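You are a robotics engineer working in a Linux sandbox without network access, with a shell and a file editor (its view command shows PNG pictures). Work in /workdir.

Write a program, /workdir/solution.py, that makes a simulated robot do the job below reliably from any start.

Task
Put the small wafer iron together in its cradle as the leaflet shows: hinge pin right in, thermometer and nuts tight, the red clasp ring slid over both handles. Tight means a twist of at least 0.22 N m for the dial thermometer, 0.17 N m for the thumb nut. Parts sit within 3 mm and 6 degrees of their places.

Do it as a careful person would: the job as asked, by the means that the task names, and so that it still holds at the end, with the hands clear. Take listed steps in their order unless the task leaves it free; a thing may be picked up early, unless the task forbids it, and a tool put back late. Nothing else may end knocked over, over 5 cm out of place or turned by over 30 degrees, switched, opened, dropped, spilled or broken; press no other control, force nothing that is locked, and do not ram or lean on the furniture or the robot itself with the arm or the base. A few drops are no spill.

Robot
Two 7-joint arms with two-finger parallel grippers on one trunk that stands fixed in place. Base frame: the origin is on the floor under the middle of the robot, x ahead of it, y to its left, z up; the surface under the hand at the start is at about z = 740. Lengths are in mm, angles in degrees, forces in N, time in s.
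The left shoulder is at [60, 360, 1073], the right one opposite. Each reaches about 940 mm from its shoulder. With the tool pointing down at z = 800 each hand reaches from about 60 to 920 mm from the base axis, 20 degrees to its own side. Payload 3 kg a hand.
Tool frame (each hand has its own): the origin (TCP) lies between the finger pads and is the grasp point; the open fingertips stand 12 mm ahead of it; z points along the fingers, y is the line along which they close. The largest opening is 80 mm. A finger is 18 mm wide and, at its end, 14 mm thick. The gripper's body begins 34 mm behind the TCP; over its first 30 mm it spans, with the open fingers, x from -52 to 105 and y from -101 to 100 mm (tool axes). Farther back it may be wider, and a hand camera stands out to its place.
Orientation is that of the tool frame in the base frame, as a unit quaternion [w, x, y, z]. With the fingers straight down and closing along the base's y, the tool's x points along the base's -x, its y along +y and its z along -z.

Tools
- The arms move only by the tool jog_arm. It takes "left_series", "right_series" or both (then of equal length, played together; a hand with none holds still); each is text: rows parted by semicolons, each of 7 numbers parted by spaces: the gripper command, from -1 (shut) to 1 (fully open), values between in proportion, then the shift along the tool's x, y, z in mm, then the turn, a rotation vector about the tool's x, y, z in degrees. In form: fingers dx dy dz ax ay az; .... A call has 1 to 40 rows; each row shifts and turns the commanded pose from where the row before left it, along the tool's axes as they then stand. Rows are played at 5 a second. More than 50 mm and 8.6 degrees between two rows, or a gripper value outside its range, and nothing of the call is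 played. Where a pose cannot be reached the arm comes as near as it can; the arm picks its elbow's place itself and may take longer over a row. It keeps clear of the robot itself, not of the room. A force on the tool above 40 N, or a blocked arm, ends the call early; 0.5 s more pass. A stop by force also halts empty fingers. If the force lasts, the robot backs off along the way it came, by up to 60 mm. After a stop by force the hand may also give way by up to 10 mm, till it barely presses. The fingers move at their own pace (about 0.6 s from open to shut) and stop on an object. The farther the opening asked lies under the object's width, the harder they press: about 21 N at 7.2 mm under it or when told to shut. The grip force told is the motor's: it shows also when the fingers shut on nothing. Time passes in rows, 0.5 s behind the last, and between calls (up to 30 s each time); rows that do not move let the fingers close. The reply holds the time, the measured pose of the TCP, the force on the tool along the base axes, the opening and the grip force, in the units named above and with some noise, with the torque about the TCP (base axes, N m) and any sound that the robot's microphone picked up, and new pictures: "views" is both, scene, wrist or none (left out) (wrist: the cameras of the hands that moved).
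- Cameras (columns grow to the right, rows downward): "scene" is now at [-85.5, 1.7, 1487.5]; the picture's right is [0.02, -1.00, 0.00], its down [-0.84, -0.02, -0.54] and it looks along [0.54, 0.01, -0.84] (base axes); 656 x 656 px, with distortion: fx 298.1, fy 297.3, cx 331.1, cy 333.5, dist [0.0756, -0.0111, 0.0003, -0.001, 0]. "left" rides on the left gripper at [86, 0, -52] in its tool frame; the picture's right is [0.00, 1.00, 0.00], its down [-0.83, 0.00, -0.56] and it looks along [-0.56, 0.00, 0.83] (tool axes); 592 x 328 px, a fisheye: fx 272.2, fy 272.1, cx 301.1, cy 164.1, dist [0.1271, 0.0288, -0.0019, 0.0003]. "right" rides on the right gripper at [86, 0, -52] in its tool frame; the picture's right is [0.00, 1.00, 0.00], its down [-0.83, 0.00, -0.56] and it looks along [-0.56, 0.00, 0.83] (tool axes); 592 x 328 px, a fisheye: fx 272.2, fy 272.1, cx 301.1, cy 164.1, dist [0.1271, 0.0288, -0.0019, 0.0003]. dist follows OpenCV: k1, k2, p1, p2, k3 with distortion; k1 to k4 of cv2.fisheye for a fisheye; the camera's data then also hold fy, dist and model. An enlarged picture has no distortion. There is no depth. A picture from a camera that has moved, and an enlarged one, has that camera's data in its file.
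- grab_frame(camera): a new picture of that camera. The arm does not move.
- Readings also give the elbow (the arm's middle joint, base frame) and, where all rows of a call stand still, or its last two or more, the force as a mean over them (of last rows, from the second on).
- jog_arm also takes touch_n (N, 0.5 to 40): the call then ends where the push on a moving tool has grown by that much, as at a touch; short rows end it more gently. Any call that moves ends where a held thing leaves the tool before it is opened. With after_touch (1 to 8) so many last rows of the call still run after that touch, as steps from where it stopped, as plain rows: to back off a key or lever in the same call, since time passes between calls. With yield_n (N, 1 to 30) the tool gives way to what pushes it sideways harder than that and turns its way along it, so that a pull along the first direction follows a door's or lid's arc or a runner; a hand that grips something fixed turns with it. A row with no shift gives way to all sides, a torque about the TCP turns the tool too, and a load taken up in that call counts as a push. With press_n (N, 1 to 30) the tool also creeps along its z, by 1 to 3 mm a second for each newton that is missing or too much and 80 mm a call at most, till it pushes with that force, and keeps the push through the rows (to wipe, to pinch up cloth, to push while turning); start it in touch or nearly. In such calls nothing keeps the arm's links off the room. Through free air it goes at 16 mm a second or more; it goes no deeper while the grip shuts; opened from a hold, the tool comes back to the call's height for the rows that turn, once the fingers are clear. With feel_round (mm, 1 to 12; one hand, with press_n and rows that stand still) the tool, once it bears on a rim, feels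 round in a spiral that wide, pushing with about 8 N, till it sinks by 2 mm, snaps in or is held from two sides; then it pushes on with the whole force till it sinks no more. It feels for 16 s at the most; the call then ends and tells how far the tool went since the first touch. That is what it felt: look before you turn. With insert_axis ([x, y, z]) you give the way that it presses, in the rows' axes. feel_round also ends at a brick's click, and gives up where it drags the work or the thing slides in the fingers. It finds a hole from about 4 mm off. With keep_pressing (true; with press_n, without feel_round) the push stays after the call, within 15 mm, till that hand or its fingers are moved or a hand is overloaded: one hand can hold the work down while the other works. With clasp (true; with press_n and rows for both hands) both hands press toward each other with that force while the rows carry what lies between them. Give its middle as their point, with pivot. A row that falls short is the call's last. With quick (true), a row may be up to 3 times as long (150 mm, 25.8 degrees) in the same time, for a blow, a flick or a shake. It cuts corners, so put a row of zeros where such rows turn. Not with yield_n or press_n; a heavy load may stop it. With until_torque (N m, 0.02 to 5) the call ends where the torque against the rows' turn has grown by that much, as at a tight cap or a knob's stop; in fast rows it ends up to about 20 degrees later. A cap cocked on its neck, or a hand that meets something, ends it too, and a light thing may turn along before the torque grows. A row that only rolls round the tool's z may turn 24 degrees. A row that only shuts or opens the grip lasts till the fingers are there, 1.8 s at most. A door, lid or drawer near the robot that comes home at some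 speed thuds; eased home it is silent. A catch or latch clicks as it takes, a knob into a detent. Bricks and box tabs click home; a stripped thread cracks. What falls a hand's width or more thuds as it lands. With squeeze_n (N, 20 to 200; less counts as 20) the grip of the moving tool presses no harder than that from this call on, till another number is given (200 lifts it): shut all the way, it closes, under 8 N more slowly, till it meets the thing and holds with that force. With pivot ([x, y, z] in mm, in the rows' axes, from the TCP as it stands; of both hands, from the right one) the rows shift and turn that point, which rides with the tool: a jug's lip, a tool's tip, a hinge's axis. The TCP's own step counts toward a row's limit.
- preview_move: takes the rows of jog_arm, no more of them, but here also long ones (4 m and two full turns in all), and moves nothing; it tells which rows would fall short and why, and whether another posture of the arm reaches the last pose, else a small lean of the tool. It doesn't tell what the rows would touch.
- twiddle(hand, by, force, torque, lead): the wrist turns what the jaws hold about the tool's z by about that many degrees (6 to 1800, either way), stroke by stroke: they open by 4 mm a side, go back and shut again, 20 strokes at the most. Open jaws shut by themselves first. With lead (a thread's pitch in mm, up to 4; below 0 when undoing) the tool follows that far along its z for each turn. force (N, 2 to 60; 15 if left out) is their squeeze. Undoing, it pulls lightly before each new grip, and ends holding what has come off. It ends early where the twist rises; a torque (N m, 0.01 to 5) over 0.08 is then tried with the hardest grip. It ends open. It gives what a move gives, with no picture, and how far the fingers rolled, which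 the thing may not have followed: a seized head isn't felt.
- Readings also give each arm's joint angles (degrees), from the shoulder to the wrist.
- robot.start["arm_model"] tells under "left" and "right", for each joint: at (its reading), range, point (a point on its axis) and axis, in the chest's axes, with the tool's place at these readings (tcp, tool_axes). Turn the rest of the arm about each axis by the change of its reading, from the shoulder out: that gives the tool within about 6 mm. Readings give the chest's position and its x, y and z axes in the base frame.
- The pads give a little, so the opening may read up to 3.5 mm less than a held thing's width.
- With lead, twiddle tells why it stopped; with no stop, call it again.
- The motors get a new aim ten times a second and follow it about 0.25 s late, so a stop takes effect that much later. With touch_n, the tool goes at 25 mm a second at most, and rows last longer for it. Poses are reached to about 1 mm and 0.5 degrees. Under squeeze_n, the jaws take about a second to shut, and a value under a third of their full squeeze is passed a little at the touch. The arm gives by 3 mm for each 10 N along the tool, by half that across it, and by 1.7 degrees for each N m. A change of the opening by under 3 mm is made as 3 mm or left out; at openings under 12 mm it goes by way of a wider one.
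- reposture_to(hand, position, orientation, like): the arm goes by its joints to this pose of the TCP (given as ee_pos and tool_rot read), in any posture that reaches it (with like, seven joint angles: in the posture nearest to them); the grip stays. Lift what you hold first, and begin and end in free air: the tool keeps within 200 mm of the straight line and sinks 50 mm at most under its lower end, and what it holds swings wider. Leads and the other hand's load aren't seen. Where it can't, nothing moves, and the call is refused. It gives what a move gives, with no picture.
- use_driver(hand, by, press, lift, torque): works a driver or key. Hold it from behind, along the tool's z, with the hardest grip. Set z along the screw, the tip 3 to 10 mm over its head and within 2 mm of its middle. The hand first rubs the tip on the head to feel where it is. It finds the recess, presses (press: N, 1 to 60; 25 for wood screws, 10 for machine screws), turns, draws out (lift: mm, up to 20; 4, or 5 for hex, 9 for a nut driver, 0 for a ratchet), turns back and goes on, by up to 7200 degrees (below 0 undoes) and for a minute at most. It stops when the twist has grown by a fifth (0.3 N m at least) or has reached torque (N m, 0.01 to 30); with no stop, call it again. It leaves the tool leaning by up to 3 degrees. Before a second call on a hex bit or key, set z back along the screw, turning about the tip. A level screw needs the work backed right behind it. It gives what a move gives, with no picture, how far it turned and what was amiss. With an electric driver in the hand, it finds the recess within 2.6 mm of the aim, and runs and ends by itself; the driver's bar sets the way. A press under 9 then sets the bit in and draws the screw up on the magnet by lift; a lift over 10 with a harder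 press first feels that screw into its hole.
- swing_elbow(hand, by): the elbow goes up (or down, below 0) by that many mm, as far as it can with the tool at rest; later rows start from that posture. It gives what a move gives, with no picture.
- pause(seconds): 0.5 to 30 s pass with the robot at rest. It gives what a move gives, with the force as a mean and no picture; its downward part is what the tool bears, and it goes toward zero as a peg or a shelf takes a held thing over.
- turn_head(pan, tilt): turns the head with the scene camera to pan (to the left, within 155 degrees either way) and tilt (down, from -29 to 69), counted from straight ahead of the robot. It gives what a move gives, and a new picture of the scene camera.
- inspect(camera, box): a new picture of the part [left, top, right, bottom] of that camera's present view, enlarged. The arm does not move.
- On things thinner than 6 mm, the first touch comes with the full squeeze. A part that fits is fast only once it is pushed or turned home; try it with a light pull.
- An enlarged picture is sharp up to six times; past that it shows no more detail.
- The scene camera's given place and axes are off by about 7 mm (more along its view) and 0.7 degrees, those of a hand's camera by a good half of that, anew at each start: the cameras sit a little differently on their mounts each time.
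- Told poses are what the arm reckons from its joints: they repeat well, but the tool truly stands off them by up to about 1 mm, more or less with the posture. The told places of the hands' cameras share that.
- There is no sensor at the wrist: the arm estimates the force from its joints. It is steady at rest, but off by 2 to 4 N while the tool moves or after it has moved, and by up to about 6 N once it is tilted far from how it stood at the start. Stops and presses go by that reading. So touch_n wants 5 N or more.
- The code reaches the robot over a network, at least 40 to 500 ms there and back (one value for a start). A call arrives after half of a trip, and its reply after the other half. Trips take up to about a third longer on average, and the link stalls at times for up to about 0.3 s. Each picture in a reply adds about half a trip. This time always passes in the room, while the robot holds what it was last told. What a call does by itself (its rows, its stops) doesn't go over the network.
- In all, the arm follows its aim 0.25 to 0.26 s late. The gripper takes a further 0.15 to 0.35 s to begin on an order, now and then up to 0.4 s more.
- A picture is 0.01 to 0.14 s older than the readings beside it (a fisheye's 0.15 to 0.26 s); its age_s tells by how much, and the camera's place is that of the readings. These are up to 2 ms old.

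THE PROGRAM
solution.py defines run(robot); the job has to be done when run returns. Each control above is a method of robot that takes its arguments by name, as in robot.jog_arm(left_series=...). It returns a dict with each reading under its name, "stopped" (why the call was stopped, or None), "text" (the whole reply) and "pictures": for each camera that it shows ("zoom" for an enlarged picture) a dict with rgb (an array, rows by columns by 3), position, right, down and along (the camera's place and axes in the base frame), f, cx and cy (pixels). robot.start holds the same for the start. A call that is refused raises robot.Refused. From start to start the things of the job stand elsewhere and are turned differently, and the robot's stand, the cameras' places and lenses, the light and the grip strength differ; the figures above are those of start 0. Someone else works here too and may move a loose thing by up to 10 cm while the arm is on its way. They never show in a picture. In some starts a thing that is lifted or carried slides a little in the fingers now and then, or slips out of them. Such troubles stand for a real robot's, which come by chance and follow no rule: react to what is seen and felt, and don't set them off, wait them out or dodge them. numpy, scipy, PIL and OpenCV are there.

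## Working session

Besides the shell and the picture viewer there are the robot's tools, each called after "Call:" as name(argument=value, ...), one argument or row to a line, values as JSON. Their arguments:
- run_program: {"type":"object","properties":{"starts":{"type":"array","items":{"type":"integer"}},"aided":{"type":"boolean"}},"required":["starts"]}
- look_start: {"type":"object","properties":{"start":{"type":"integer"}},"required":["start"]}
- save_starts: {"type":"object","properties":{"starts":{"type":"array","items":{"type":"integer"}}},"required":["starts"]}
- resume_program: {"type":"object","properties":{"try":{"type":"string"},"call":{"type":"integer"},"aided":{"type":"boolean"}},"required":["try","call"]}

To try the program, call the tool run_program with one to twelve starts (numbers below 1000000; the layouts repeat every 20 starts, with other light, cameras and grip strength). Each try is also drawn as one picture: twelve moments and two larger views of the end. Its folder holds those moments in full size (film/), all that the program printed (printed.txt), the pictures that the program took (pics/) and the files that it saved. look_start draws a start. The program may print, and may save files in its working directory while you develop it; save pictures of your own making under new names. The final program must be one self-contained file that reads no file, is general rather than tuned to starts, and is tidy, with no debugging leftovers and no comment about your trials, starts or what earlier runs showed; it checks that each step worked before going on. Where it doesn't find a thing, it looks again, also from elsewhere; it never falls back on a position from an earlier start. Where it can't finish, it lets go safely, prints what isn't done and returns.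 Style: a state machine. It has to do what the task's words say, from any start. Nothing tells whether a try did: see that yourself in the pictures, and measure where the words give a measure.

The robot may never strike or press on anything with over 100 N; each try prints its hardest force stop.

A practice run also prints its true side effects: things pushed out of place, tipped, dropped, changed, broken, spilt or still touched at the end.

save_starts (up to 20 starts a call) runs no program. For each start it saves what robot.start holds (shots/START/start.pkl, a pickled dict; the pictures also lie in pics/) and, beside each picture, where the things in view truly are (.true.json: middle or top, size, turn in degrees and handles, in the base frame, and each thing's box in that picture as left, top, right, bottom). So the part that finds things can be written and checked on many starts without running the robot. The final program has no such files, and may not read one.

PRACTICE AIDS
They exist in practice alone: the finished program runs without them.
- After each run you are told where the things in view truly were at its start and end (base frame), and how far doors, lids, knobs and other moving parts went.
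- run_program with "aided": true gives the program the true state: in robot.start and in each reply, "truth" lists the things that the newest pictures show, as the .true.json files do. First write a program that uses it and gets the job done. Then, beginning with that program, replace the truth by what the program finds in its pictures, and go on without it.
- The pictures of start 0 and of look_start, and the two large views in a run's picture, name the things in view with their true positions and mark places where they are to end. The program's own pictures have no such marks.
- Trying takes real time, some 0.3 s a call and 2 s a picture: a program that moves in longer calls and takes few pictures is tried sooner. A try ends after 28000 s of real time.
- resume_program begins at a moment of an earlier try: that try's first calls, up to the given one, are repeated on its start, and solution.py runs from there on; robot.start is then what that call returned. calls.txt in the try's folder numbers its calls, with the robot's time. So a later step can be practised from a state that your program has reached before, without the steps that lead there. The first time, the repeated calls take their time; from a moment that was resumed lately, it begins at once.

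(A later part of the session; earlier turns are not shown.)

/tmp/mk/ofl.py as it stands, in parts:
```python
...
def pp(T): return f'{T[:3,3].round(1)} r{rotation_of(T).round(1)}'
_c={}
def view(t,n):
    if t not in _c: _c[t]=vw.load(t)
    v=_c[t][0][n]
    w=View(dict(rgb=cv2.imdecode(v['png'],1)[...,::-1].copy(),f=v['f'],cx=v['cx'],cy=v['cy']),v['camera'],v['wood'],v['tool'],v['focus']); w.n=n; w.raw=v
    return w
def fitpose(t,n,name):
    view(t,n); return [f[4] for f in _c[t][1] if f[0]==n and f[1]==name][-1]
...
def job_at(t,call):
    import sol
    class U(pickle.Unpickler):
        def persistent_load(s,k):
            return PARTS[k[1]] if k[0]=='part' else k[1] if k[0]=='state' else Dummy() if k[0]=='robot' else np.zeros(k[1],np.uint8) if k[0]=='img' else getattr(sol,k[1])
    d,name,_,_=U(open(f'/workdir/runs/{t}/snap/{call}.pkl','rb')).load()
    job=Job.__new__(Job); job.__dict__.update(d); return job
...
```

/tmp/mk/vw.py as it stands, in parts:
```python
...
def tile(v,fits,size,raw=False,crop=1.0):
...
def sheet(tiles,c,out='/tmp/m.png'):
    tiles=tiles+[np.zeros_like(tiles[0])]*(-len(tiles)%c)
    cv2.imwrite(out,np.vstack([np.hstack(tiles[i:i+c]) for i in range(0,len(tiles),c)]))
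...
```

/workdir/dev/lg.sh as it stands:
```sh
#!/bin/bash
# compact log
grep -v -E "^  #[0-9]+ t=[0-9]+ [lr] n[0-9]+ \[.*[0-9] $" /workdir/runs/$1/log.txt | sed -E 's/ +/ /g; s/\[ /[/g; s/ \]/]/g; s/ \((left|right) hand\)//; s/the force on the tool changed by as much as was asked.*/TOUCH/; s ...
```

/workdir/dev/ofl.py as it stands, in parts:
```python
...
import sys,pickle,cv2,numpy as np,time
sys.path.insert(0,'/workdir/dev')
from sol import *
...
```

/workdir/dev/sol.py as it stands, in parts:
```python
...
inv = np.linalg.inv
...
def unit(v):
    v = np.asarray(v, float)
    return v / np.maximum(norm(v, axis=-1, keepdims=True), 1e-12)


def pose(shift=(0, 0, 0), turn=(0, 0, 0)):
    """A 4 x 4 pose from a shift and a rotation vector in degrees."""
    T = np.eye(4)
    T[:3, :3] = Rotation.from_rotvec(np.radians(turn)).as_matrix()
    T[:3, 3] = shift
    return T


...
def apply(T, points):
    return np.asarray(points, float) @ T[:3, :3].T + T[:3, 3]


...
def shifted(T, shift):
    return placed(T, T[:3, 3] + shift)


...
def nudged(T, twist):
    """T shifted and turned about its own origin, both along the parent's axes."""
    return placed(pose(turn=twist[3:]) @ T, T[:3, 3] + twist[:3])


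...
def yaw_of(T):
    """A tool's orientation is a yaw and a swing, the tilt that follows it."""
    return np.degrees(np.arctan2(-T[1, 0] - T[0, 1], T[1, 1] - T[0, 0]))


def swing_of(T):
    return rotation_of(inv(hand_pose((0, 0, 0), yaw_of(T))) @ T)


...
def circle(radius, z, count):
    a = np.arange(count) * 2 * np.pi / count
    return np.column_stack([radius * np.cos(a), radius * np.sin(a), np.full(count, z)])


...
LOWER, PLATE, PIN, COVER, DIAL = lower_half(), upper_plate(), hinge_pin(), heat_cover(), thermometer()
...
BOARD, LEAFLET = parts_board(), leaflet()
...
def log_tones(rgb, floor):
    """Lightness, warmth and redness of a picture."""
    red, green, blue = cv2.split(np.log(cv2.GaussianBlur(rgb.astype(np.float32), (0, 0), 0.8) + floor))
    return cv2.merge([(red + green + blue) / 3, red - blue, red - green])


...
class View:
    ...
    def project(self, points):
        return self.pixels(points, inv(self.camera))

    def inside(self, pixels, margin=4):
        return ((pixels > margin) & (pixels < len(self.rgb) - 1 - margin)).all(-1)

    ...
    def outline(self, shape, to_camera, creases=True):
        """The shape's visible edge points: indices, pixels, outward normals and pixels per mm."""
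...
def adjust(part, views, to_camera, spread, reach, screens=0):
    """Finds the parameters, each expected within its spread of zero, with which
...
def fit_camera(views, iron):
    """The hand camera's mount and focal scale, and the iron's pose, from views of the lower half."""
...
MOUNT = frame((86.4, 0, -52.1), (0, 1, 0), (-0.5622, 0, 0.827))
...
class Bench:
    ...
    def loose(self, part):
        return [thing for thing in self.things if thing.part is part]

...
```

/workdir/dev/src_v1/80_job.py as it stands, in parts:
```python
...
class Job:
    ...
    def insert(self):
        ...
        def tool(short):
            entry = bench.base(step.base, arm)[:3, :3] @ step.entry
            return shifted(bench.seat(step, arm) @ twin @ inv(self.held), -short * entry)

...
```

```bash
cd /workdir; ls runs | tail -50; cat dev/vw.py dev/log.py; dev/lg.sh 030_start66 200 | head -60
```

```text
009_start35
010_start20
010_start35
011_start20
012_start20
013_start20
014_start20
015_start20
016_start20
016_start27
017_start20
018_start20
019_start20
020_start20
021_start20
022_start20
023_start20
024_start20
024_start21
025_start21
026_start22
026_start23
026_start24
026_start25
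027_start22
028_start23
029_start40
029_start41
029_start42
029_start43
029_start44
029_start45
029_start46
029_start47
029_start48
029_start49
029_start50
029_start51
030_start52
030_start53
030_start54
030_start55
030_start56
030_start57
030_start58
030_start59
030_start66
030_start67
030_start70
030_start71
# usage: vw.py TRY n1 n2 ... [-c cols] [-s size] [-raw]   overlay of the last fits on logged views
import sys,pickle,cv2,numpy as np
def stream(p):
    out=[]
    try:
        with open(p,'rb') as f:
            while True: out.append(pickle.load(f))
    except (EOFError,FileNotFoundError): pass
    return out
def load(t):
    return {v['n']:v for v in stream(f'/workdir/runs/{t}/views.pkl')},stream(f'/workdir/runs/{t}/fits.pkl')
def tile(v,fits,size,raw=False,crop=1.0):
    im=cv2.imdecode(v['png'],1); im=(255*(im/255.)**0.7).astype(np.uint8)
    n=im.shape[0]; k=size/(n*crop); o=n*(1-crop)/2
    im=cv2.warpAffine(im,np.array([[k,0,-o*k+(k-1)/2],[0,k,-o*k+(k-1)/2]]),(size,size),flags=cv2.INTER_CUBIC)
    last={}
    for f in fits:
        if f[0]==v['n']: last[f[1]]=f
    txt=str(v['n'])
    for c,f in zip([(0,255,0),(255,0,255),(255,255,0),(0,128,255)]*3,last.values()):
        txt+=f' {f[1][:9]} {f[2]:.2f}'
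        if not raw:
            for p in f[3]: cv2.circle(im,tuple(np.int32(((p-o)*k+(k-1)/2)*8)),5,c,-1,cv2.LINE_AA,3)
    cv2.putText(im,txt,(3,14),0,0.45,(0,0,0),3); cv2.putText(im,txt,(3,14),0,0.45,(255,255,255),1)
    return im
def sheet(tiles,c,out='/tmp/m.png'):
    tiles=tiles+[np.zeros_like(tiles[0])]*(-len(tiles)%c)
    cv2.imwrite(out,np.vstack([np.hstack(tiles[i:i+c]) for i in range(0,len(tiles),c)]))
if __name__=='__main__':
    a=sys.argv[1:]; opt=dict(c=3,s=420,z=1.0); raw='-raw' in a; a=[x for x in a if x!='-raw']
    for k in opt:
        if '-'+k in a: i=a.index('-'+k); opt[k]=type(opt[k])(a[i+1]); del a[i:i+2]
    tiles=[]
    for x in a:
        if 'start' in x: V,F=load(x); continue
        lo,_,hi=x.partition('-')
        tiles+=[tile(V[n],F,opt['s'],raw,opt['z']) for n in range(int(lo),int(hi or lo)+1) if n in V]
    sheet(tiles,min(opt['c'],len(tiles)))
import pickle, time, traceback, os
np.set_printoptions(precision=2,suppress=True,linewidth=200)
LOGF=open('log.txt','a'); NV=[0]; JOB=[None]; KEEP={}; MS=[]; LASTV=[None]
def log(*a):
    print(*a,file=LOGF); LOGF.flush()
def pp(T): return f'{T[:3,3].round(1)} r{rotation_of(T).round(1)}'
_View=View.__init__
def _vi(self,picture,camera,wood,tool=None,focus=1.0):
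    _View(self,picture,camera,wood,tool,focus); NV[0]+=1; self.n=NV[0]; LASTV[0]=self
    with open('views.pkl','ab') as f: pickle.dump(dict(n=self.n,png=cv2.imencode('.jpg',self.rgb[...,::-1],[1,97,cv2.IMWRITE_JPEG_SAMPLING_FACTOR,cv2.IMWRITE_JPEG_SAMPLING_FACTOR_444])[1],f=picture['f'],cx=picture['cx'],cy=picture['cy'],camera=camera,wood=wood,tool=tool,focus=focus),f)
View.__init__=_vi
_adjust=adjust; QUIET=[0]
def adjust(part,views,to_camera,spread,reach,screens=0):
    x,m=_adjust(part,views,to_camera,spread,reach,screens); MS.append(m)
    if not QUIET[0]:
        log('    fit',part.name,[v.n for v in views],np.round(x[:13],2),round(m,2))
        with open('fits.pkl','ab') as f:
            for v in views: pickle.dump((v.n,part.name,m,v.outline(screens+part.edges,to_camera(x,v))[1].astype(np.float32),v.camera@to_camera(x,v)),f)
    return x,m
_tr=track
def track(part,view,guess,last,screens):
    QUIET[0]=1; t=time.process_time(); T,m=_tr(part,view,guess,last,screens); QUIET[0]=0; views=[view]
    log('    track',part.name,[v.n for v in views],(T-guess)[:3,3],rotation_of(T@inv(guess)),round(m,2),f'{time.process_time()-t:.1f}s')
    with open('fits.pkl','ab') as f:
        for v in views: pickle.dump((v.n,'T'+part.name,m,v.outline(screens.unseen()+part.edges.at(T),inv(v.camera))[1].astype(np.float32),T),f)
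    return T,m
_ts=Bench.take_stock
def _take(self,view,hand=()):
    QUIET[0]=1; t=time.process_time(); _ts(self,view,hand); QUIET[0]=0
    log('    stock',view.n,f'{time.process_time()-t:.1f}s',' '.join(f'{t.part.name}({t.part.middle(t.pose)[0]:.0f},{t.part.middle(t.pose)[1]:.0f} {t.trust:.2f})' for t in self.things))
Bench.take_stock=_take
_pm=Job.best_plan
def _bp(self,*a,**k):
    t=time.process_time(); p=_pm(self,*a,**k)
    f=lambda T:f'{T[:3,3].round(0)} yaw {yaw_of(T):.0f} sw {swing_of(T)[:2].round(0)}'
    log('    plan',self.step.part.name,f'{time.process_time()-t:.1f}s',p and f'{p.arm.side} {p.price:.1f} open {p.opening} take {f(p.take)} put {f(p.put)}')
    return p
Job.best_plan=_bp
_rf=refine; BATCH=[None]
def refine(part,views,guess,spread,reach=5.0,screens=None):
    if BATCH[0] is None or QUIET[0]: return _rf(part,views,guess,spread,reach,screens)
    if part not in PARTS.values(): return _rf(part,views,guess,spread,reach,screens)
    QUIET[0]=1; T,m=_rf(part,views,guess,spread,reach,screens); QUIET[0]=0
    BATCH[0].append((m,T,part,views,screens)); return T,m
def batched(f):
    def g(self,*a):
        BATCH[0]=[]
        try: return f(self,*a)
        finally:
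            B,BATCH[0]=BATCH[0],None
            if B:
                m,T,part,views,screens=max(B,key=lambda b:b[0])
                extra=np.round(self.way_to_go(T),1) if f.__name__=='locate' else ''
                log('    best',part.name,[v.n for v in views],part.middle(T).round(1),'z',T[:3,2].round(2),round(m,2),'of',np.round(sorted(b[0] for b in B)[::-1][1:4],2),extra)
                with open('fits.pkl','ab') as o:
                    for v in views: pickle.dump((v.n,part.name,m,v.outline(screens.unseen()+part.edges.at(T),inv(v.camera))[1].astype(np.float32),T),o)
    g.__name__=f.__name__; return g
_g=Job.gauge
def gauge(self):
    h=self.held; QUIET[0]=1
    try: _g(self)
    finally: QUIET[0]=0
    P=self.step.part; log('    gauge',P.name,[NV[0]],(P.middle(self.held)-P.middle(h)).round(1),rotation_of(self.held@inv(h)).round(1),round(max(MS[-30:]),2))
    v=LASTV[0]
    with open('fits.pkl','ab') as o: pickle.dump((v.n,P.name,max(MS[-30:]),v.outline(sum(fingers(v.tool,self.arm.width)).unseen()+P.edges.at(v.tool@self.held),inv(v.camera))[1].astype(np.float32),v.tool@self.held),o)
Job.gauge=gauge
Job.measure=batched(Job.measure); Job.locate=batched(Job.locate)
class Spy:
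    def __init__(s,r): s.r=r; s.start=r.start; s.Refused=r.Refused; s.n=0
    def __getattr__(s,name):
        def call(**k):
            s.n+=1; r=getattr(s.r,name)(**k)
            s.last=r
            if name in('twiddle','reposture_to'):
                log(f'  #{s.n} t={r["clock"]:.0f}',name,k,'|',extra(r))
            return r
        return call
VERBOSE=True
def extra(r): return ' | '.join(l for l in r['text'].split('\n') if not l.startswith(('clock','left_','right_','chest','head','left joints','right joints')))[:600]
_play=Arm.play
def _pl(self,poses,**o):
    st=_play(self,poses,**o); r=self.robot.last; g=poses[-1]
    if o or st or VERBOSE:
        log(f'  #{self.robot.n} t={r["clock"]:.0f} {self.side[0]} n{len(poses)}',*([o] if o else []),self.tcp[:3,3],'err',self.tcp[:3,3]-g[:3,3],rotation_of(self.tcp@inv(g)).round(1),'F',self.force,'T',self.torque,'w',self.width,r[self.side+'_finger_force'],extra(r))
    return st
Arm.play=_pl
MAXTROUBLE=5
def drive(job,state,until=None):
    while state:
        log(f'== {state.__name__} {job.step.part.name if job.step else ""} (call {job.robot.n})')
        if until and until(job,state): return state
        t=time.process_time()
        try: state=state()
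        except (Trouble,job.robot.Refused) as e:
            log('!! trouble',e); print(f'[{job.robot.n}]',end=' '); state=job.after(state,e)
        snap(job,state)
        if max(job.setbacks.values(),default=0)>MAXTROUBLE: print('dev stop',job.robot.n); return None
PARTS={p.name:p for p in (LOWER,PLATE,PIN,COVER,DIAL,SPACER,GRIP,NUT,RING,BOARD,LEAFLET)}
import io, base64, zlib
def snap(job,state):
    os.makedirs('snap',exist_ok=True)
    if state is None: return
    class P(pickle.Pickler):
        def persistent_id(s,o):
            if isinstance(o,Part): return ('part',o.name)
            if isinstance(o,Spy): return ('robot',)
            if getattr(o,'__self__',None) is job: return ('state',o.__name__)
            if isinstance(o,np.ndarray) and o.dtype==np.uint8 and o.ndim==3: return ('img',o.shape)
            if isinstance(o,type) and o.__name__ in globals() and globals()[o.__name__] is o: return ('cls',o.__name__)
        def reducer_override(s,o):
            if isinstance(o,tuple) and hasattr(o,'_fields'): return (type(o),tuple(o))
            return NotImplemented
    b=io.BytesIO()
    try: P(b).dump((job.__dict__,state.__name__,NV[0],job.robot.n))
    except Exception as e: log('snap failed',repr(e)); return
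    os.path.exists(f'snap/{job.robot.n}.pkl') or open(f'snap/{job.robot.n}.pkl','wb').write(b.getvalue())
def unsnap(text,robot):
    class U(pickle.Unpickler):
        def persistent_load(s,k):
            return PARTS[k[1]] if k[0]=='part' else getattr(job,k[1]) if k[0]=='state' else robot if k[0]=='robot' else np.zeros(k[1],np.uint8) if k[0]=='img' else globals()[k[1]]
    job=Job.__new__(Job)
    d,name,NV[0],robot.n=U(io.BytesIO(zlib.decompress(base64.b64decode(text)))).load()
    job.__dict__.update(d)
    return job,getattr(job,name)
RESUME=None; HOOK=None
def run(robot):
    if RESUME: job,state=unsnap(RESUME,Spy(robot))
    else: job=Job(Spy(robot)); state=job.find_iron
    try:
        if HOOK: state=HOOK(job,state)
        drive(job,state)
    except Exception: log(traceback.format_exc()); print(traceback.format_exc()[-600:])
== find_iron (call 0)
 fit lower half [2] [32.32 0.61 -0. -0. 0. -2.12] 0.72
 fit lower half [2] [2.33 0.62 -0. -0. 0. -2.12] 0.72
 fit lower half [2] [62.24 0.54 -0. -0. 0. -2.09] 0.72
 fit leaflet [1] [-7.68 4.79 -0. 0. 0. -2.72] 0.66
== calibrate (call 5)
 fit lower half [3, 4, 5, 6, 7] [15.47 16.81 0.06 0. -0.04 0.27 0.09 -0.77 5.48 -0.14 -0.16 0.57 -0.16] 0.78
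 fit lower half [8, 9, 10, 11, 12] [0.07 0.68 0.24 0.01 -0.01 -0.75 -0.7 -5.68 -8.62 -0.36 -0.38 0.46 0.37] 0.47
!! trouble the right camera does not agree with the iron
== recover (call 26)
== find_iron (call 29)
 fit lower half [14] [32.6 0.77 -0. -0. 0. -2.15] 0.72
 fit lower half [14] [2.62 0.76 -0. -0. 0. -2.15] 0.72
 fit lower half [14] [61.89 0.43 -0. -0. 0. -1.95] 0.69
 fit leaflet [13] [-8.4 4.51 -0. -0. 0. -2.54] 0.65
== calibrate (call 34)
 fit lower half [15, 16, 17, 18, 19] [15.19 16.6 0.06 -0.02 -0.04 0.34 0.13 -0.66 6. -0.11 -0.19 0.52 -0.26] 0.78
 fit lower half [20, 21, 22, 23, 24] [0.15 1.32 0.32 0.01 -0. -0.84 -0.59 -6.3 -8.21 -0.52 -0.31 0.53 0.08] 0.47
!! trouble the right camera does not agree with the iron
== recover (call 55)
== find_iron (call 58)
 fit lower half [26] [32.75 0.74 -0. -0. 0. -2.13] 0.72
 fit lower half [26] [2.77 0.78 -0. -0. 0. -2.15] 0.72
 fit lower half [26] [62.7 0.74 -0. -0. 0. -2.12] 0.72
 fit leaflet [25] [-8.29 4.7 -0. -0. 0. -2.57] 0.66
== calibrate (call 63)
 fit lower half [27, 28, 29, 30, 31] [15.21 16.86 0.06 0.02 -0.05 0.28 0.08 -0.79 5.91 -0.14 -0.11 0.61 -0.16] 0.78
 fit lower half [32, 33, 34, 35, 36] [0.58 0.79 0.38 0.04 0.01 -0.85 -1.28 -6. -6.55 -0.56 -0.22 0.67 0.34] 0.49
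!! trouble the right camera does not agree with the iron
== recover (call 84)
== find_iron (call 87)
 fit lower half [38] [32.67 0.99 -0. -0. 0. -2.15] 0.72
 fit lower half [38] [2.65 0.99 -0. -0. 0. -2.14] 0.72
 fit lower half [38] [62.67 0.98 -0. -0. 0. -2.14] 0.72
 fit leaflet [37] [-8.34 4.55 -0. -0. 0. -2.59] 0.66
== calibrate (call 92)
 fit lower half [39, 40, 41, 42, 43] [15.19 16.94 0.05 0. -0.03 0.37 0.19 -0.43 5.34 -0.13 -0.18 0.51 -0.19] 0.78
 fit lower half [44, 45, 46, 47, 48] [0.36 0.77 0.27 0.02 0.01 -0.81 -1.15 -5.65 -7.8 -0.46 -0.24 0.54 0.28] 0.49
!! trouble the right camera does not agree with the iron
== recover (call 113)
== find_iron (call 116)
 fit lower half [50] [32.61 0.79 -0. -0. 0. -2.14] 0.72
 fit lower half [50] [2.54 0.78 -0. -0. 0. -2.13] 0.72
 fit lower half [50] [62.55 0.8 -0. -0. 0. -2.13] 0.72
 fit leaflet [49] [-8.33 4.62 -0. -0. 0. -2.64] 0.65
== calibrate (call 121)
 fit lower half [51, 52, 53, 54, 55] [15.35 16.87 0.05 0.02 -0.03 0.39 0.08 -0.31 5.28 -0.09 -0.15 0.48 -0.1] 0.79
 fit lower half [56, 57, 58, 59, 60] [-0.1 0.7 0.35 0.03 0. -0.79 -1.19 -6.07 -7.87 -0.51 -0.19 0.47 0.2] 0.47
!! trouble the right camera does not agree with the iron
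== recover (call 142)
== find_iron (call 145)
 fit lower half [62] [32.51 0.96 -0. -0. 0. -2.12] 0.71
 fit lower half [62] [2.52 0.96 -0. -0. 0. -2.13] 0.71
 fit lower half [62] [62.36 0.84 -0. -0. 0. -2.08] 0.72
 fit leaflet [61] [-8.06 4.83 -0. -0. 0. -2.58] 0.65
== calibrate (call 150)
 fit lower half [63, 64, 65, 66, 67] [15.54 17.29 0.05 -0.01 -0.03 0.28 0.45 -0.32 5.35 -0.12 -0.25 0.51 -0.19] 0.78
 fit lower half [68, 69, 70, 71, 72] [-0.15 0.92 0.25 0.02 0. -0.76 -0.83 -5.91 -7.96 -0.4 -0.29 0.51 0.21] 0.47
!! trouble the right camera does not agree with the iron
```

```bash
cd /workdir; for t in runs/029* runs/030* runs/026* runs/025* runs/024*; do echo -n "$t "; grep -m2 -E "fit lower half \[[0-9]+, [0-9]+," $t/log.txt | sed 's/ *fit lower half//' | tr -s ' ' ; done
```

```text
runs/029_start40  [3, 4, 5, 6, 7] [ 0.85 -4.52 -0.06 0. 0.01 -0.52 -3.55 0.34 -6.9 0.1 -0.19 -0.29 -0.22] 0.79
 [8, 9, 10, 11, 12] [-0.13 0.18 -0.04 -0.07 -0.01 -0.01 1.81 2.56 0.01 0.26 -0.16 0.32 -0.17] 0.74
runs/029_start41  [3, 4, 5, 6, 7] [ 3.71 7.75 0.03 -0.01 0. -0.68 2.13 -1.58 0.89 -0.08 0.37 0.06 -0.35] 0.77
 [8, 9, 10, 11, 12] [ 0.39 0.39 0.01 -0.05 0. 0.13 2.02 -2.25 -3.44 -0.2 -0.08 -0.21 -0.74] 0.69
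runs/029_start42  [3, 4, 5, 6, 7] [-0.96 -3.88 0.04 -0.01 -0.03 -0.59 4.41 -2.19 0.86 -0.06 -0.03 -0.16 -0.39] 0.75
 [8, 9, 10, 11, 12] [ 0.08 -0.87 0.11 -0.07 0.01 0.05 -0.57 -3.93 4.8 -0.01 0.1 -0.29 -0.2 ] 0.76
runs/029_start43  [3, 4, 5, 6, 7] [-10.85 1.11 0.05 -0.01 -0.03 -0.41 -1.6 -3.01 0.14 -0.05 -0.14 0.19 -0.05] 0.77
 [8, 9, 10, 11, 12] [-0.16 0.45 0.01 -0.03 0.01 0.11 0.35 -0.67 0.29 -0.25 -0.06 -0.21 -0.46] 0.72
runs/029_start44  [3, 4, 5, 6, 7] [ 5.13 2.59 0.01 0.01 0.01 0.41 1.4 -1.14 -1.47 0. -0.04 -0.11 -0.36] 0.78
 [8, 9, 10, 11, 12] [-0.07 0.02 0.08 -0.03 -0. 0.23 2.71 -2.61 3.15 -0.22 -0.56 0.13 0.12] 0.77
runs/029_start45  [3, 4, 5, 6, 7] [ 0.1 -16.07 -0.03 -0.01 0.01 -0.35 -1. 1.85 -0.11 -0.16 0.33 -0.08 -0.28] 0.75
 [8, 9, 10, 11, 12] [ 0.39 -1.37 0.05 -0.05 -0.01 0.01 -2.12 -0.84 2.82 -0.78 0.11 -0.08 -0.44] 0.73
runs/029_start46 runs/029_start47 runs/029_start48  [3, 4, 5, 6, 7] [ 4.28 -1.74 0.05 0. 0.03 -0.55 2.1 0.05 6.13 -0.34 0.12 0.05 -0.28] 0.75
 [8, 9, 10, 11, 12] [-0.03 0.01 0.04 -0. -0.04 0.15 -2.41 0.25 4.82 -0.39 -0.31 0.07 -0.07] 0.73
runs/029_start49  [3, 4, 5, 6, 7] [ 7.08 5.67 0.12 0.04 0. -0.48 -1.37 -3.21 8.05 -0.1 -0.13 0.16 -0.44] 0.76
 [8, 9, 10, 11, 12] [ 0.25 -1.34 0.1 -0.08 -0. -0.09 5.37 -5.11 0.31 -0.36 0.2 -0.09 -0.23] 0.76
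runs/029_start50  [3, 4, 5, 6, 7] [ 4.64 12.28 -0.01 0.03 -0. -1.14 2.1 -0.37 -1.91 -0.19 0.28 0.13 -0.4 ] 0.77
 [8, 9, 10, 11, 12] [-0.51 -0.3 -0.01 -0.03 0. 0.06 1.44 -0.06 -1.26 -0.04 -0.04 0.01 -0.22] 0.75
runs/029_start51  [3, 4, 5, 6, 7] [ 9.37 -12.07 -0.07 0.02 -0.01 -0.42 -0.02 1.39 -6.07 0.1 0.36 0.2 -0.19] 0.79
 [8, 9, 10, 11, 12] [-0.07 -0.16 -0.08 -0.02 0.01 -0.05 2.96 2.49 -4.65 -0.16 -0.26 -0.32 -0.5 ] 0.77
runs/030_start52  [3, 4, 5, 6, 7] [12.73 2.36 0.03 0.02 -0.03 -0.31 -5.29 -0.55 2.5 0.15 0.19 -0.1 -0.37] 0.78
 [8, 9, 10, 11, 12] [-0.57 -0.58 0.04 -0.07 0.01 -0.03 0.85 0.02 5.52 -0.28 0.09 -0.15 -0.36] 0.73
runs/030_start53  [3, 4, 5, 6, 7] [-4.41 0.75 0.07 0.01 0.02 -0.78 -5.21 -1.6 6.27 -0.31 0.2 0.17 0.01] 0.75
 [8, 9, 10, 11, 12] [ 1.01 -0.42 0.04 -0.05 -0.04 0.2 0.19 0.98 7.18 0.03 0.16 -0.44 -0.11] 0.78
runs/030_start54  [3, 4, 5, 6, 7] [-15.38 0.18 0.04 -0.01 -0.01 -0.48 -3.39 -1.16 1.65 0.4 0.03 0.12 -0.15] 0.78
 [8, 9, 10, 11, 12] [-0.38 -0.06 0.02 -0.03 0. -0.16 3.39 0.96 5.04 0.32 0.06 0.01 -0.5 ] 0.76
runs/030_start55  [3, 4, 5, 6, 7] [ 0.1 -10.34 0.02 0.02 -0.01 -0.04 -4.58 0.45 3.32 -0.18 -0.06 0.25 -0.39] 0.8
 [8, 9, 10, 11, 12] [ 0.5 -0.52 0.08 -0.06 0.01 -0.06 1.08 -3.27 2.64 -0.34 0.38 -0.05 -0.43] 0.74
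runs/030_start56  [3, 4, 5, 6, 7] [-6.79 8.31 0.03 0. -0.01 -1.08 -0.33 -1.04 1.03 -0.03 0.3 0.05 -0.24] 0.76
 [8, 9, 10, 11, 12] [ 0.11 1.81 0.01 0.01 -0.01 0.15 2.18 -2.49 -3.79 -0.49 -0.13 -0.56 -0.41] 0.72
runs/030_start57  [3, 4, 5, 6, 7] [-0.43 7.66 -0.05 -0. 0. 0.98 1.8 1.59 -2.67 -0.2 0.01 0.06 -0.25] 0.78
 [8, 9, 10, 11, 12] [ 0.45 -0.37 -0.01 -0.07 0. 0.06 3.04 -1.76 -5.05 -0.24 0.11 -0.27 -0.43] 0.76
runs/030_start58  [3, 4, 5, 6, 7] [-2.31 -6.79 0.07 -0.01 -0.01 -0.24 -4.04 -3.45 0.39 -0.05 0. -0.11 -0.24] 0.78
 [8, 9, 10, 11, 12] [ 0.02 -0.02 -0.03 -0.05 -0. 0.07 0.32 1.63 -0.88 -0.26 -0.04 -0.04 -0.48] 0.71
runs/030_start59  [3, 4, 5, 6, 7] [-6.88 9.3 0.08 -0. -0.01 1. 1.02 2.33 13.95 0.24 0.31 -0.05 0.2 ] 0.77
 [8, 9, 10, 11, 12] [ 0.19 -0.33 0.03 -0.04 -0. -0.17 -2.93 -3.29 -2.72 0.02 0.09 -0.26 -0.57] 0.76
runs/030_start66  [3, 4, 5, 6, 7] [15.47 16.81 0.06 0. -0.04 0.27 0.09 -0.77 5.48 -0.14 -0.16 0.57 -0.16] 0.78
 [8, 9, 10, 11, 12] [ 0.07 0.68 0.24 0.01 -0.01 -0.75 -0.7 -5.68 -8.62 -0.36 -0.38 0.46 0.37] 0.47
runs/030_start67  [3, 4, 5, 6, 7] [11.83 -8.54 0.05 0.01 0.03 0.3 -4.63 -0.04 4.92 -0.1 0.27 0.02 -0.22] 0.76
 [8, 9, 10, 11, 12] [-0.7 0.75 0.06 -0.11 -0.04 0.31 -0.73 -3.11 0.11 -0.32 -0.13 0.32 -0.62] 0.68
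runs/030_start70  [3, 4, 5, 6, 7] [ 7.78 -7.11 0.03 0.02 -0.02 -0.31 -3.01 0.53 4.63 0.02 0.25 -0.1 -0.42] 0.77
 [8, 9, 10, 11, 12] [-0.73 -0.12 0.04 -0.07 0.01 0.01 2.3 -1.85 0.62 0.17 -0.23 0.26 -0.5 ] 0.75
runs/030_start71  [3, 4, 5, 6, 7] [16.88 0.82 -0.02 0. 0.03 1. 2.16 2.27 1.93 -0.19 0.35 -0.29 -0.52] 0.77
 [8, 9, 10, 11, 12] [ 1.16 -0.24 0.04 -0.07 0. -0.1 -0.67 -0.79 2.83 0.15 -0.18 0.2 -0.63] 0.76
runs/026_start22  [3, 4, 5, 6, 7] [-6.66 0.42 -0.06 0. -0.05 0.9 2.19 2.36 -2.29 0.03 0.13 -0.34 -0.02] 0.79
 [8, 9, 10, 11, 12] [-0.17 -0.08 0.09 -0.05 -0.01 0.03 -0.74 0.44 11.9 -0. -0.17 0.13 -0.35] 0.73
runs/026_start23  [3, 4, 5, 6, 7] [-7.84 -7.57 -0.01 0.01 0. -0.37 -0.39 -0.76 -2.92 0.21 0.07 -0.01 -0.47] 0.78
 [8, 9, 10, 11, 12] [ 0.65 0.69 0.05 -0.03 0.01 0.27 -0.08 0.66 7.81 -0.18 0.01 0.01 -0.47] 0.72
runs/026_start24  [3, 4, 5, 6, 7] [-1.23 -3.68 0.05 0.01 0. -0.01 -0.67 -3.35 -0.88 0.05 0.13 -0.56 -0.6 ] 0.75
 [8, 9, 10, 11, 12] [ 0.4 -0.05 0.08 -0.07 -0.02 0.02 0.4 0.09 10.06 -0.17 0.06 -0.18 -0.08] 0.77
runs/026_start25  [3, 4, 5, 6, 7] [-0.56 6.64 -0.06 0.03 -0.03 -0.11 -2.06 3. -0.16 -0.15 0.44 0.18 -0.15] 0.77
 [8, 9, 10, 11, 12] [-0.49 -0.03 0. -0.04 0. -0.27 1.83 0. 0.29 0.02 0.18 -0.07 -0.33] 0.72
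runs/025_start21 runs/024_start20  [3, 4, 5, 6, 7] [-3.1 -1.94 0.11 -0.01 0.02 -1.07 0.92 -1.76 9.59 -0.25 0.21 0.09 -0.08] 0.76
 [8, 9, 10, 11, 12] [-0.01 0.03 -0.02 -0.05 -0.01 0.36 3.43 2.01 2.23 0.26 -0.06 -0.22 -0.16] 0.73
runs/024_start21  [3, 4, 5, 6, 7] [ 3.95 1.62 -0.04 0.05 -0. -0.2 2.36 2.31 0.23 0.06 0.48 0.01 -0.44] 0.77
 [8, 9, 10, 11, 12] [ 0.02 -0.25 -0.02 -0.05 -0. 0.12 1.63 1.18 0.88 -0.69 0.17 0.34 -0.1 ] 0.73
```

```bash
cd /workdir; cat > dev/c1.py <<'EOF'
import sys; sys.path.insert(0,'/workdir/dev')
from ofl import *
import glob,re,os
def fitc(views, iron, doubt, starts):
    def fit(mount,reach):
        def to_camera(x, view):
            slack = x[13:].reshape(-1, 3)[views.index(view)]
            camera = shifted(view.tool, slack) @ mount @ pose(x[6:9], x[9:12])
            return np.diag([1 + x[12] / 100] * 2 + [1, 1]) @ inv(camera) @ nudged(iron, x[:6])
        spread = [doubt, doubt, 0.7, 0.1, 0.1, doubt/5] + [4, 4, 7] + [0.4] * 3 + [0.7] + [0.3] * 3 * len(views)
        x, match = adjust(LOWER, views, to_camera, spread, reach)
        return mount @ pose(x[6:9], x[9:12]), 1 + x[12] / 100, nudged(iron, x[:6]), match
    return [fit(MOUNT@pose(s),r) for s,r in starts]
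t='030_start66'
L=[view(t,n) for n in range(3,8)]; R=[view(t,n) for n in range(8,13)]
j=job_at(t,5); iron=j.bench.bases[LOWER]
m,f,iron2,q=fit_camera(L,iron)
for doubt in (20,2):
  for s in [((0,0,0),r) for r in (25,18,12,8)]+[((0,0,z),12) for z in (-8,8)]+[((0,y,0),12) for y in (-5,5)]+[((x,0,0),12) for x in (-5,5)]:
    t0=time.time(); m,f,i,q=fitc(R,iron2,doubt,[s])[0]
    print(doubt,s,pp(inv(MOUNT)@m),round(f,4),pp(inv(iron2)@i),round(q,2),round(time.time()-t0,1))
EOF
python3 dev/c1.py
```

```text
20 ((0, 0, 0), 25) [-0.5 -6.3 -9.1] r[-0.4 -0.4  0.5] 1.0033 [-1.  -0.   0.3] r[ 0.   0.  -0.8] 0.46 0.4
20 ((0, 0, 0), 18) [-0.5 -6.3 -9. ] r[-0.5 -0.4  0.5] 1.0031 [-1.   0.1  0.3] r[ 0.   0.  -0.8] 0.46 0.3
20 ((0, 0, 0), 12) [-0.6 -6.3 -8.9] r[-0.4 -0.4  0.5] 1.0025 [-0.9  0.1  0.3] r[ 0.   0.  -0.8] 0.46 0.3
20 ((0, 0, 0), 8) [-0.9 -5.5 -7.7] r[-0.4 -0.3  0.5] 1.0058 [-0.5  0.   0.3] r[-0.   0.  -0.7] 0.49 0.2
20 ((0, 0, -8), 12) [-0.6 -6.2 -9.7] r[-0.4 -0.4  0.5] 1.0043 [-0.9  0.1  0.4] r[ 0.   0.  -0.8] 0.45 0.3
20 ((0, 0, 8), 12) [-0.6 -6.3 -8.4] r[-0.4 -0.4  0.5] 1.0013 [-0.9  0.1  0.2] r[ 0.   0.  -0.8] 0.46 0.3
20 ((0, -5, 0), 12) [-0.5 -6.8 -9.2] r[-0.5 -0.4  0.5] 1.0029 [-0.9  0.1  0.2] r[ 0.   0.  -0.9] 0.45 0.3
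20 ((0, 5, 0), 12) [-0.8 -5.4 -9.1] r[-0.3 -0.4  0.4] 1.0027 [-0.8  0.3  0.4] r[ 0.   0.  -0.8] 0.46 0.3
20 ((-5, 0, 0), 12) [-0.9 -5.8 -9. ] r[-0.4 -0.4  0.5] 1.0031 [-0.9  0.2  0.3] r[ 0.   0.  -0.8] 0.46 0.3
20 ((5, 0, 0), 12) [-0.4 -6.4 -9.1] r[-0.4 -0.4  0.5] 1.0026 [-0.9  0.   0.2] r[ 0.  -0.  -0.8] 0.46 0.3
2 ((0, 0, 0), 25) [-0.7 -5.4 -8.9] r[-0.3 -0.4  0.4] 1.0036 [-0.9 -0.1  0.3] r[ 0.   0.  -0.7] 0.48 0.4
2 ((0, 0, 0), 18) [-0.8 -5.3 -8.9] r[-0.3 -0.4  0.4] 1.0037 [-0.9 -0.1  0.3] r[ 0.   0.  -0.6] 0.47 0.4
2 ((0, 0, 0), 12) [-0.9 -5.2 -8.9] r[-0.3 -0.4  0.4] 1.0038 [-0.8  0.   0.4] r[ 0.   0.  -0.6] 0.48 0.3
2 ((0, 0, 0), 8) [-1.  -5.6 -7.6] r[-0.4 -0.3  0.5] 1.0064 [-0.5 -0.2  0.4] r[-0.   0.  -0.6] 0.5 0.3
2 ((0, 0, -8), 12) [-0.9 -5.1 -9.5] r[-0.3 -0.4  0.4] 1.0054 [-0.8 -0.   0.4] r[ 0.   0.  -0.6] 0.48 0.3
2 ((0, 0, 8), 12) [-1.  -5.1 -8.3] r[-0.3 -0.3  0.4] 1.0026 [-0.7  0.1  0.3] r[ 0.   0.  -0.6] 0.48 0.3
2 ((0, -5, 0), 12) [-0.8 -5.6 -8.9] r[-0.4 -0.4  0.4] 1.0039 [-0.9 -0.1  0.3] r[ 0.   0.  -0.7] 0.47 0.3
2 ((0, 5, 0), 12) [-0.9 -4.8 -9. ] r[-0.2 -0.3  0.4] 1.0042 [-0.7  0.   0.5] r[ 0.   0.  -0.6] 0.48 0.3
2 ((-5, 0, 0), 12) [-1.1 -5.1 -8.8] r[-0.3 -0.3  0.4] 1.0042 [-0.7  0.1  0.3] r[ 0.   0.  -0.6] 0.48 0.3
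2 ((5, 0, 0), 12) [-0.7 -5.2 -9. ] r[-0.3 -0.4  0.4] 1.0038 [-0.8 -0.   0.4] r[ 0.   0.  -0.6] 0.48 0.3
```

```bash
cd /workdir; cat >> dev/c1.py <<'EOF'
print()
tiles=[]
for v in R:
    best=None
    for z in (-10,0,10):
        def tc(x,view): return inv(view.tool@MOUNT@pose((0,0,z))@pose(x[:3],x[3:]))@iron2
        x,q=adjust(LOWER,[v],tc,[8,8,10,1,1,1],25)
        if best is None or q>best[1]: best=(x+[0,0,z,0,0,0],q,tc(x,v))
    print(v.n,pp(v.tool),yaw_of(v.tool).round(0),swing_of(v.tool).round(0),best[0],round(best[1],2))
    tiles.append(vw.tile(v.raw,[(v.n,'x',best[1],v.outline(LOWER.edges,best[2])[1],None)],500))
vw.sheet(tiles,3)
EOF
sed -i 's/^for doubt in (20,2):/for doubt in ():/' dev/c1.py; python3 dev/c1.py; sed -n '/== calibrate (call 5)/,/trouble/p' runs/030_start66/log.txt | cut -c1-220
```

```text
8 [679.9  38.5 982. ] r[  24.8 -178.1    0.4] 16.0 [0. 0. 0.] [-2.62 -0.7  -0.82  0.26  0.16  0.2 ] 0.86
9 [731.   37.8 866.5] r[-111.2  125.8   14.8] 83.0 [  0. -15.   0.] [-3.55 -5.95 -9.47 -0.21  0.24  0.28] 0.51
10 [660.8 158.6 867.2] r[ 31.8 162.2  -3.9] -22.0 [ -0. -15.   0.] [ -3.64 -11.23  -6.55  -1.45   0.35   0.12] 0.47
11 [ 747.9 -105.7  861.1] r[-76.4 162.7   0.1] 50.0 [ 0. -0.  0.] [-1.63 -0.58 -7.73  0.28 -0.21 -0.03] 0.66
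12 [ 747.9 -112.9  860.7] r[ 46.2 173.7   0. ] -30.0 [-0. -0.  0.] [ -2.09  -1.34 -10.8    0.06  -0.11  -0.04] 0.62
```

View /tmp/m.png

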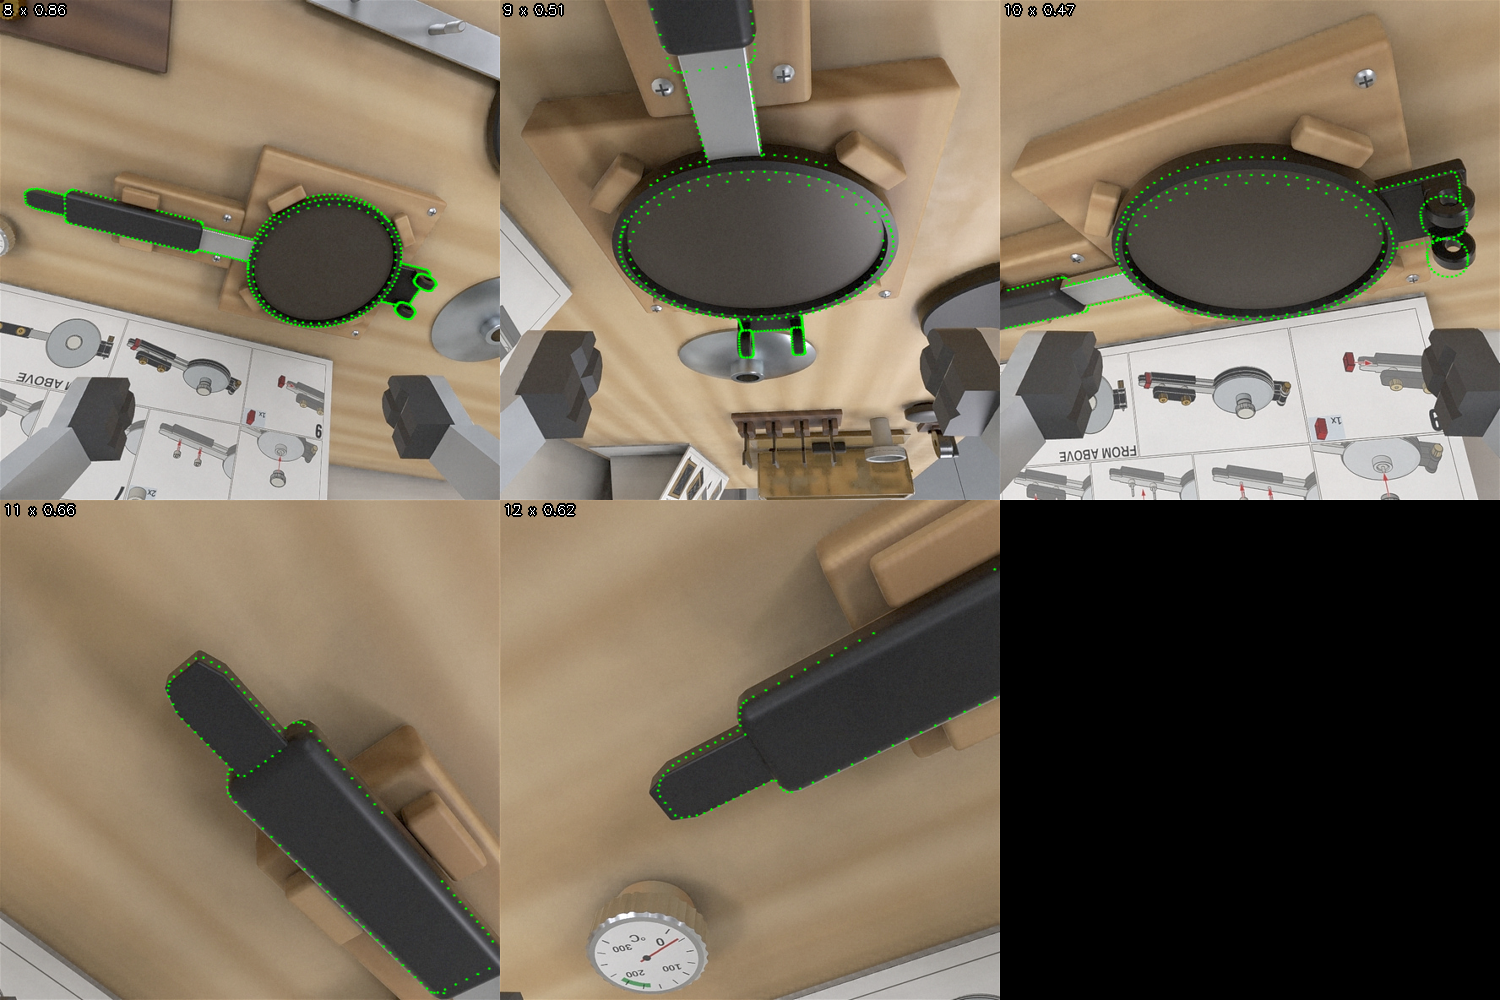

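```bash
cd /workdir; cat > dev/c2.py <<'EOF'
import sys; sys.path.insert(0,'/workdir/dev')
from ofl import *
t=sys.argv[1]; tiles=[]
for n in map(int,sys.argv[2:]):
    v=view(t,n); im=np.zeros(v.rgb.shape,np.uint8)+120
    for k,c in dict(black=(0,0,0),pale=(255,255,255),brown=(30,60,110),brass=(0,200,255),red=(0,0,255)).items(): im[v.masks[k]]=c
    l,w,r=cv2.split(log_tones(v.rgb,8)-v.raw['wood'])
    g=lambda a,lo,hi:cv2.applyColorMap(np.uint8(np.clip((a-lo)/(hi-lo),0,1)*255),cv2.COLORMAP_JET)
    tiles+=[cv2.resize(x,(380,380)) for x in (v.rgb[...,::-1],im,g(l,-2,0.5),g(w,-0.8,0.4))]
    print(v.raw['wood'])
vw.sheet(tiles,4)
EOF
python3 dev/c2.py 030_start66 9 10 11
```

```text
[4.82 0.49 0.19]
[4.82 0.49 0.19]
[4.82 0.49 0.19]
```

View /tmp/m.png

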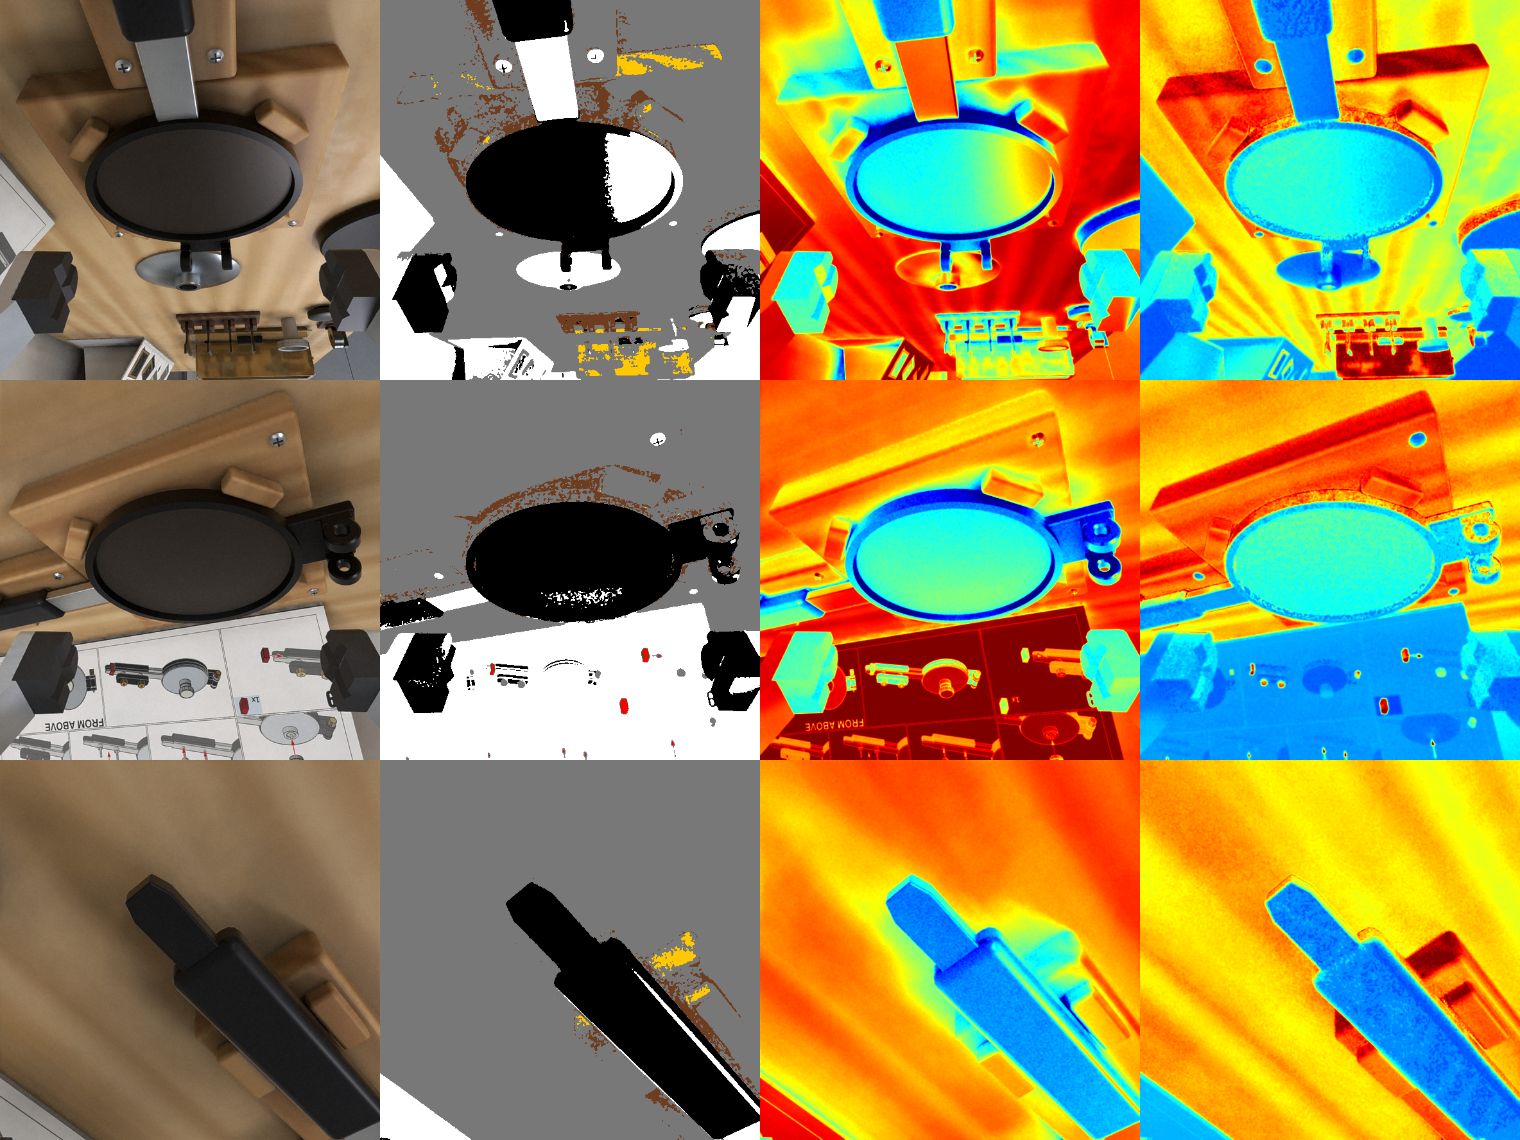

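```bash
cd /workdir; cat > dev/c3.py <<'EOF'
import sys; sys.path.insert(0,'/workdir/dev')
from ofl import *
import ofl,glob,os
for t in sorted(os.path.basename(p) for p in glob.glob('runs/0[23][90]_start*')):
    try:
        view(t,9)
    except Exception as e: continue
    V,F=ofl._c[t]
    out=[]
    # side wall of the lower half in calibration views
    vals=[]; 
    for n in (4,5,9,10):
        v=view(t,n)
        try: T=fitpose(t,4,'lower half')
        except IndexError: continue
        T=[f[4] for f in F if f[0]==4 and f[1]=='lower half'][0]
        j=None
        for c in sorted(int(x[:-4]) for x in os.listdir(f'runs/{t}/snap')):
            if c>20:
                try: j=job_at(t,c)
                except Exception: pass
                break
        if j is None: continue
        T=j.bench.bases[LOWER]
        P=circle(71.6,6,60); ok=(unit(apply(T,P)-apply(T,(0,0,6)))*unit(v.eye-apply(T,P))).sum(1)>0.3
        px=v.project(apply(T,P[ok])); px=np.int32(px[v.inside(px)])
        tn=log_tones(v.rgb,8)-v.raw['wood']
        vals.append(tn[px[:,1],px[:,0]])
    if not vals: continue
    vals=np.concatenate(vals)
    # the board
    bv=[]
    cs=sorted(int(x[:-4]) for x in os.listdir(f'runs/{t}/snap'))
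    try:
        j=job_at(t,[c for c in cs if c>40][0]); B=j.bench.loose(BOARD)[0].pose
        for n in list(V)[12:90]:
            if V[n]['tool'] is None: continue
            v=view(t,n); P=apply(B,[(x,y,8) for x in range(-95,96,8) for y in range(-65,66,8)])
            px=v.project(P); px=np.int32(px[v.inside(px)&(apply(inv(v.camera),P)[:,2]>30)])
            if len(px)>20:
                tn=(log_tones(v.rgb,8)-v.raw['wood'])[px[:,1],px[:,0]]; bv.append(tn[(tn[:,1]>-0.17)&(tn[:,1]<0.3)])
        bv=np.concatenate(bv)
    except Exception as e: bv=np.zeros((1,3))
    print(t,'wall light',np.percentile(vals[:,0],[10,50,90]),'warm',np.percentile(vals[:,1],[10,50,90]),'| board light',np.percentile(bv[:,0],[1,5,20,50]))
    del ofl._c[t]
EOF
python3 dev/c3.py
```

```text
Traceback (most recent call last):
  File "/workdir/dev/c3.py", line 44, in <module>
    print(t,'wall light',np.percentile(vals[:,0],[10,50,90]),'warm',np.percentile(vals[:,1],[10,50,90]),'| board light',np.percentile(bv[:,0],[1,5,20,50]))
                         ~~~~~~~~~~~~~^^^^^^^^^^^^^^^^^^^^^^
IndexError: index -1 is out of bounds for axis 0 with size 0
```

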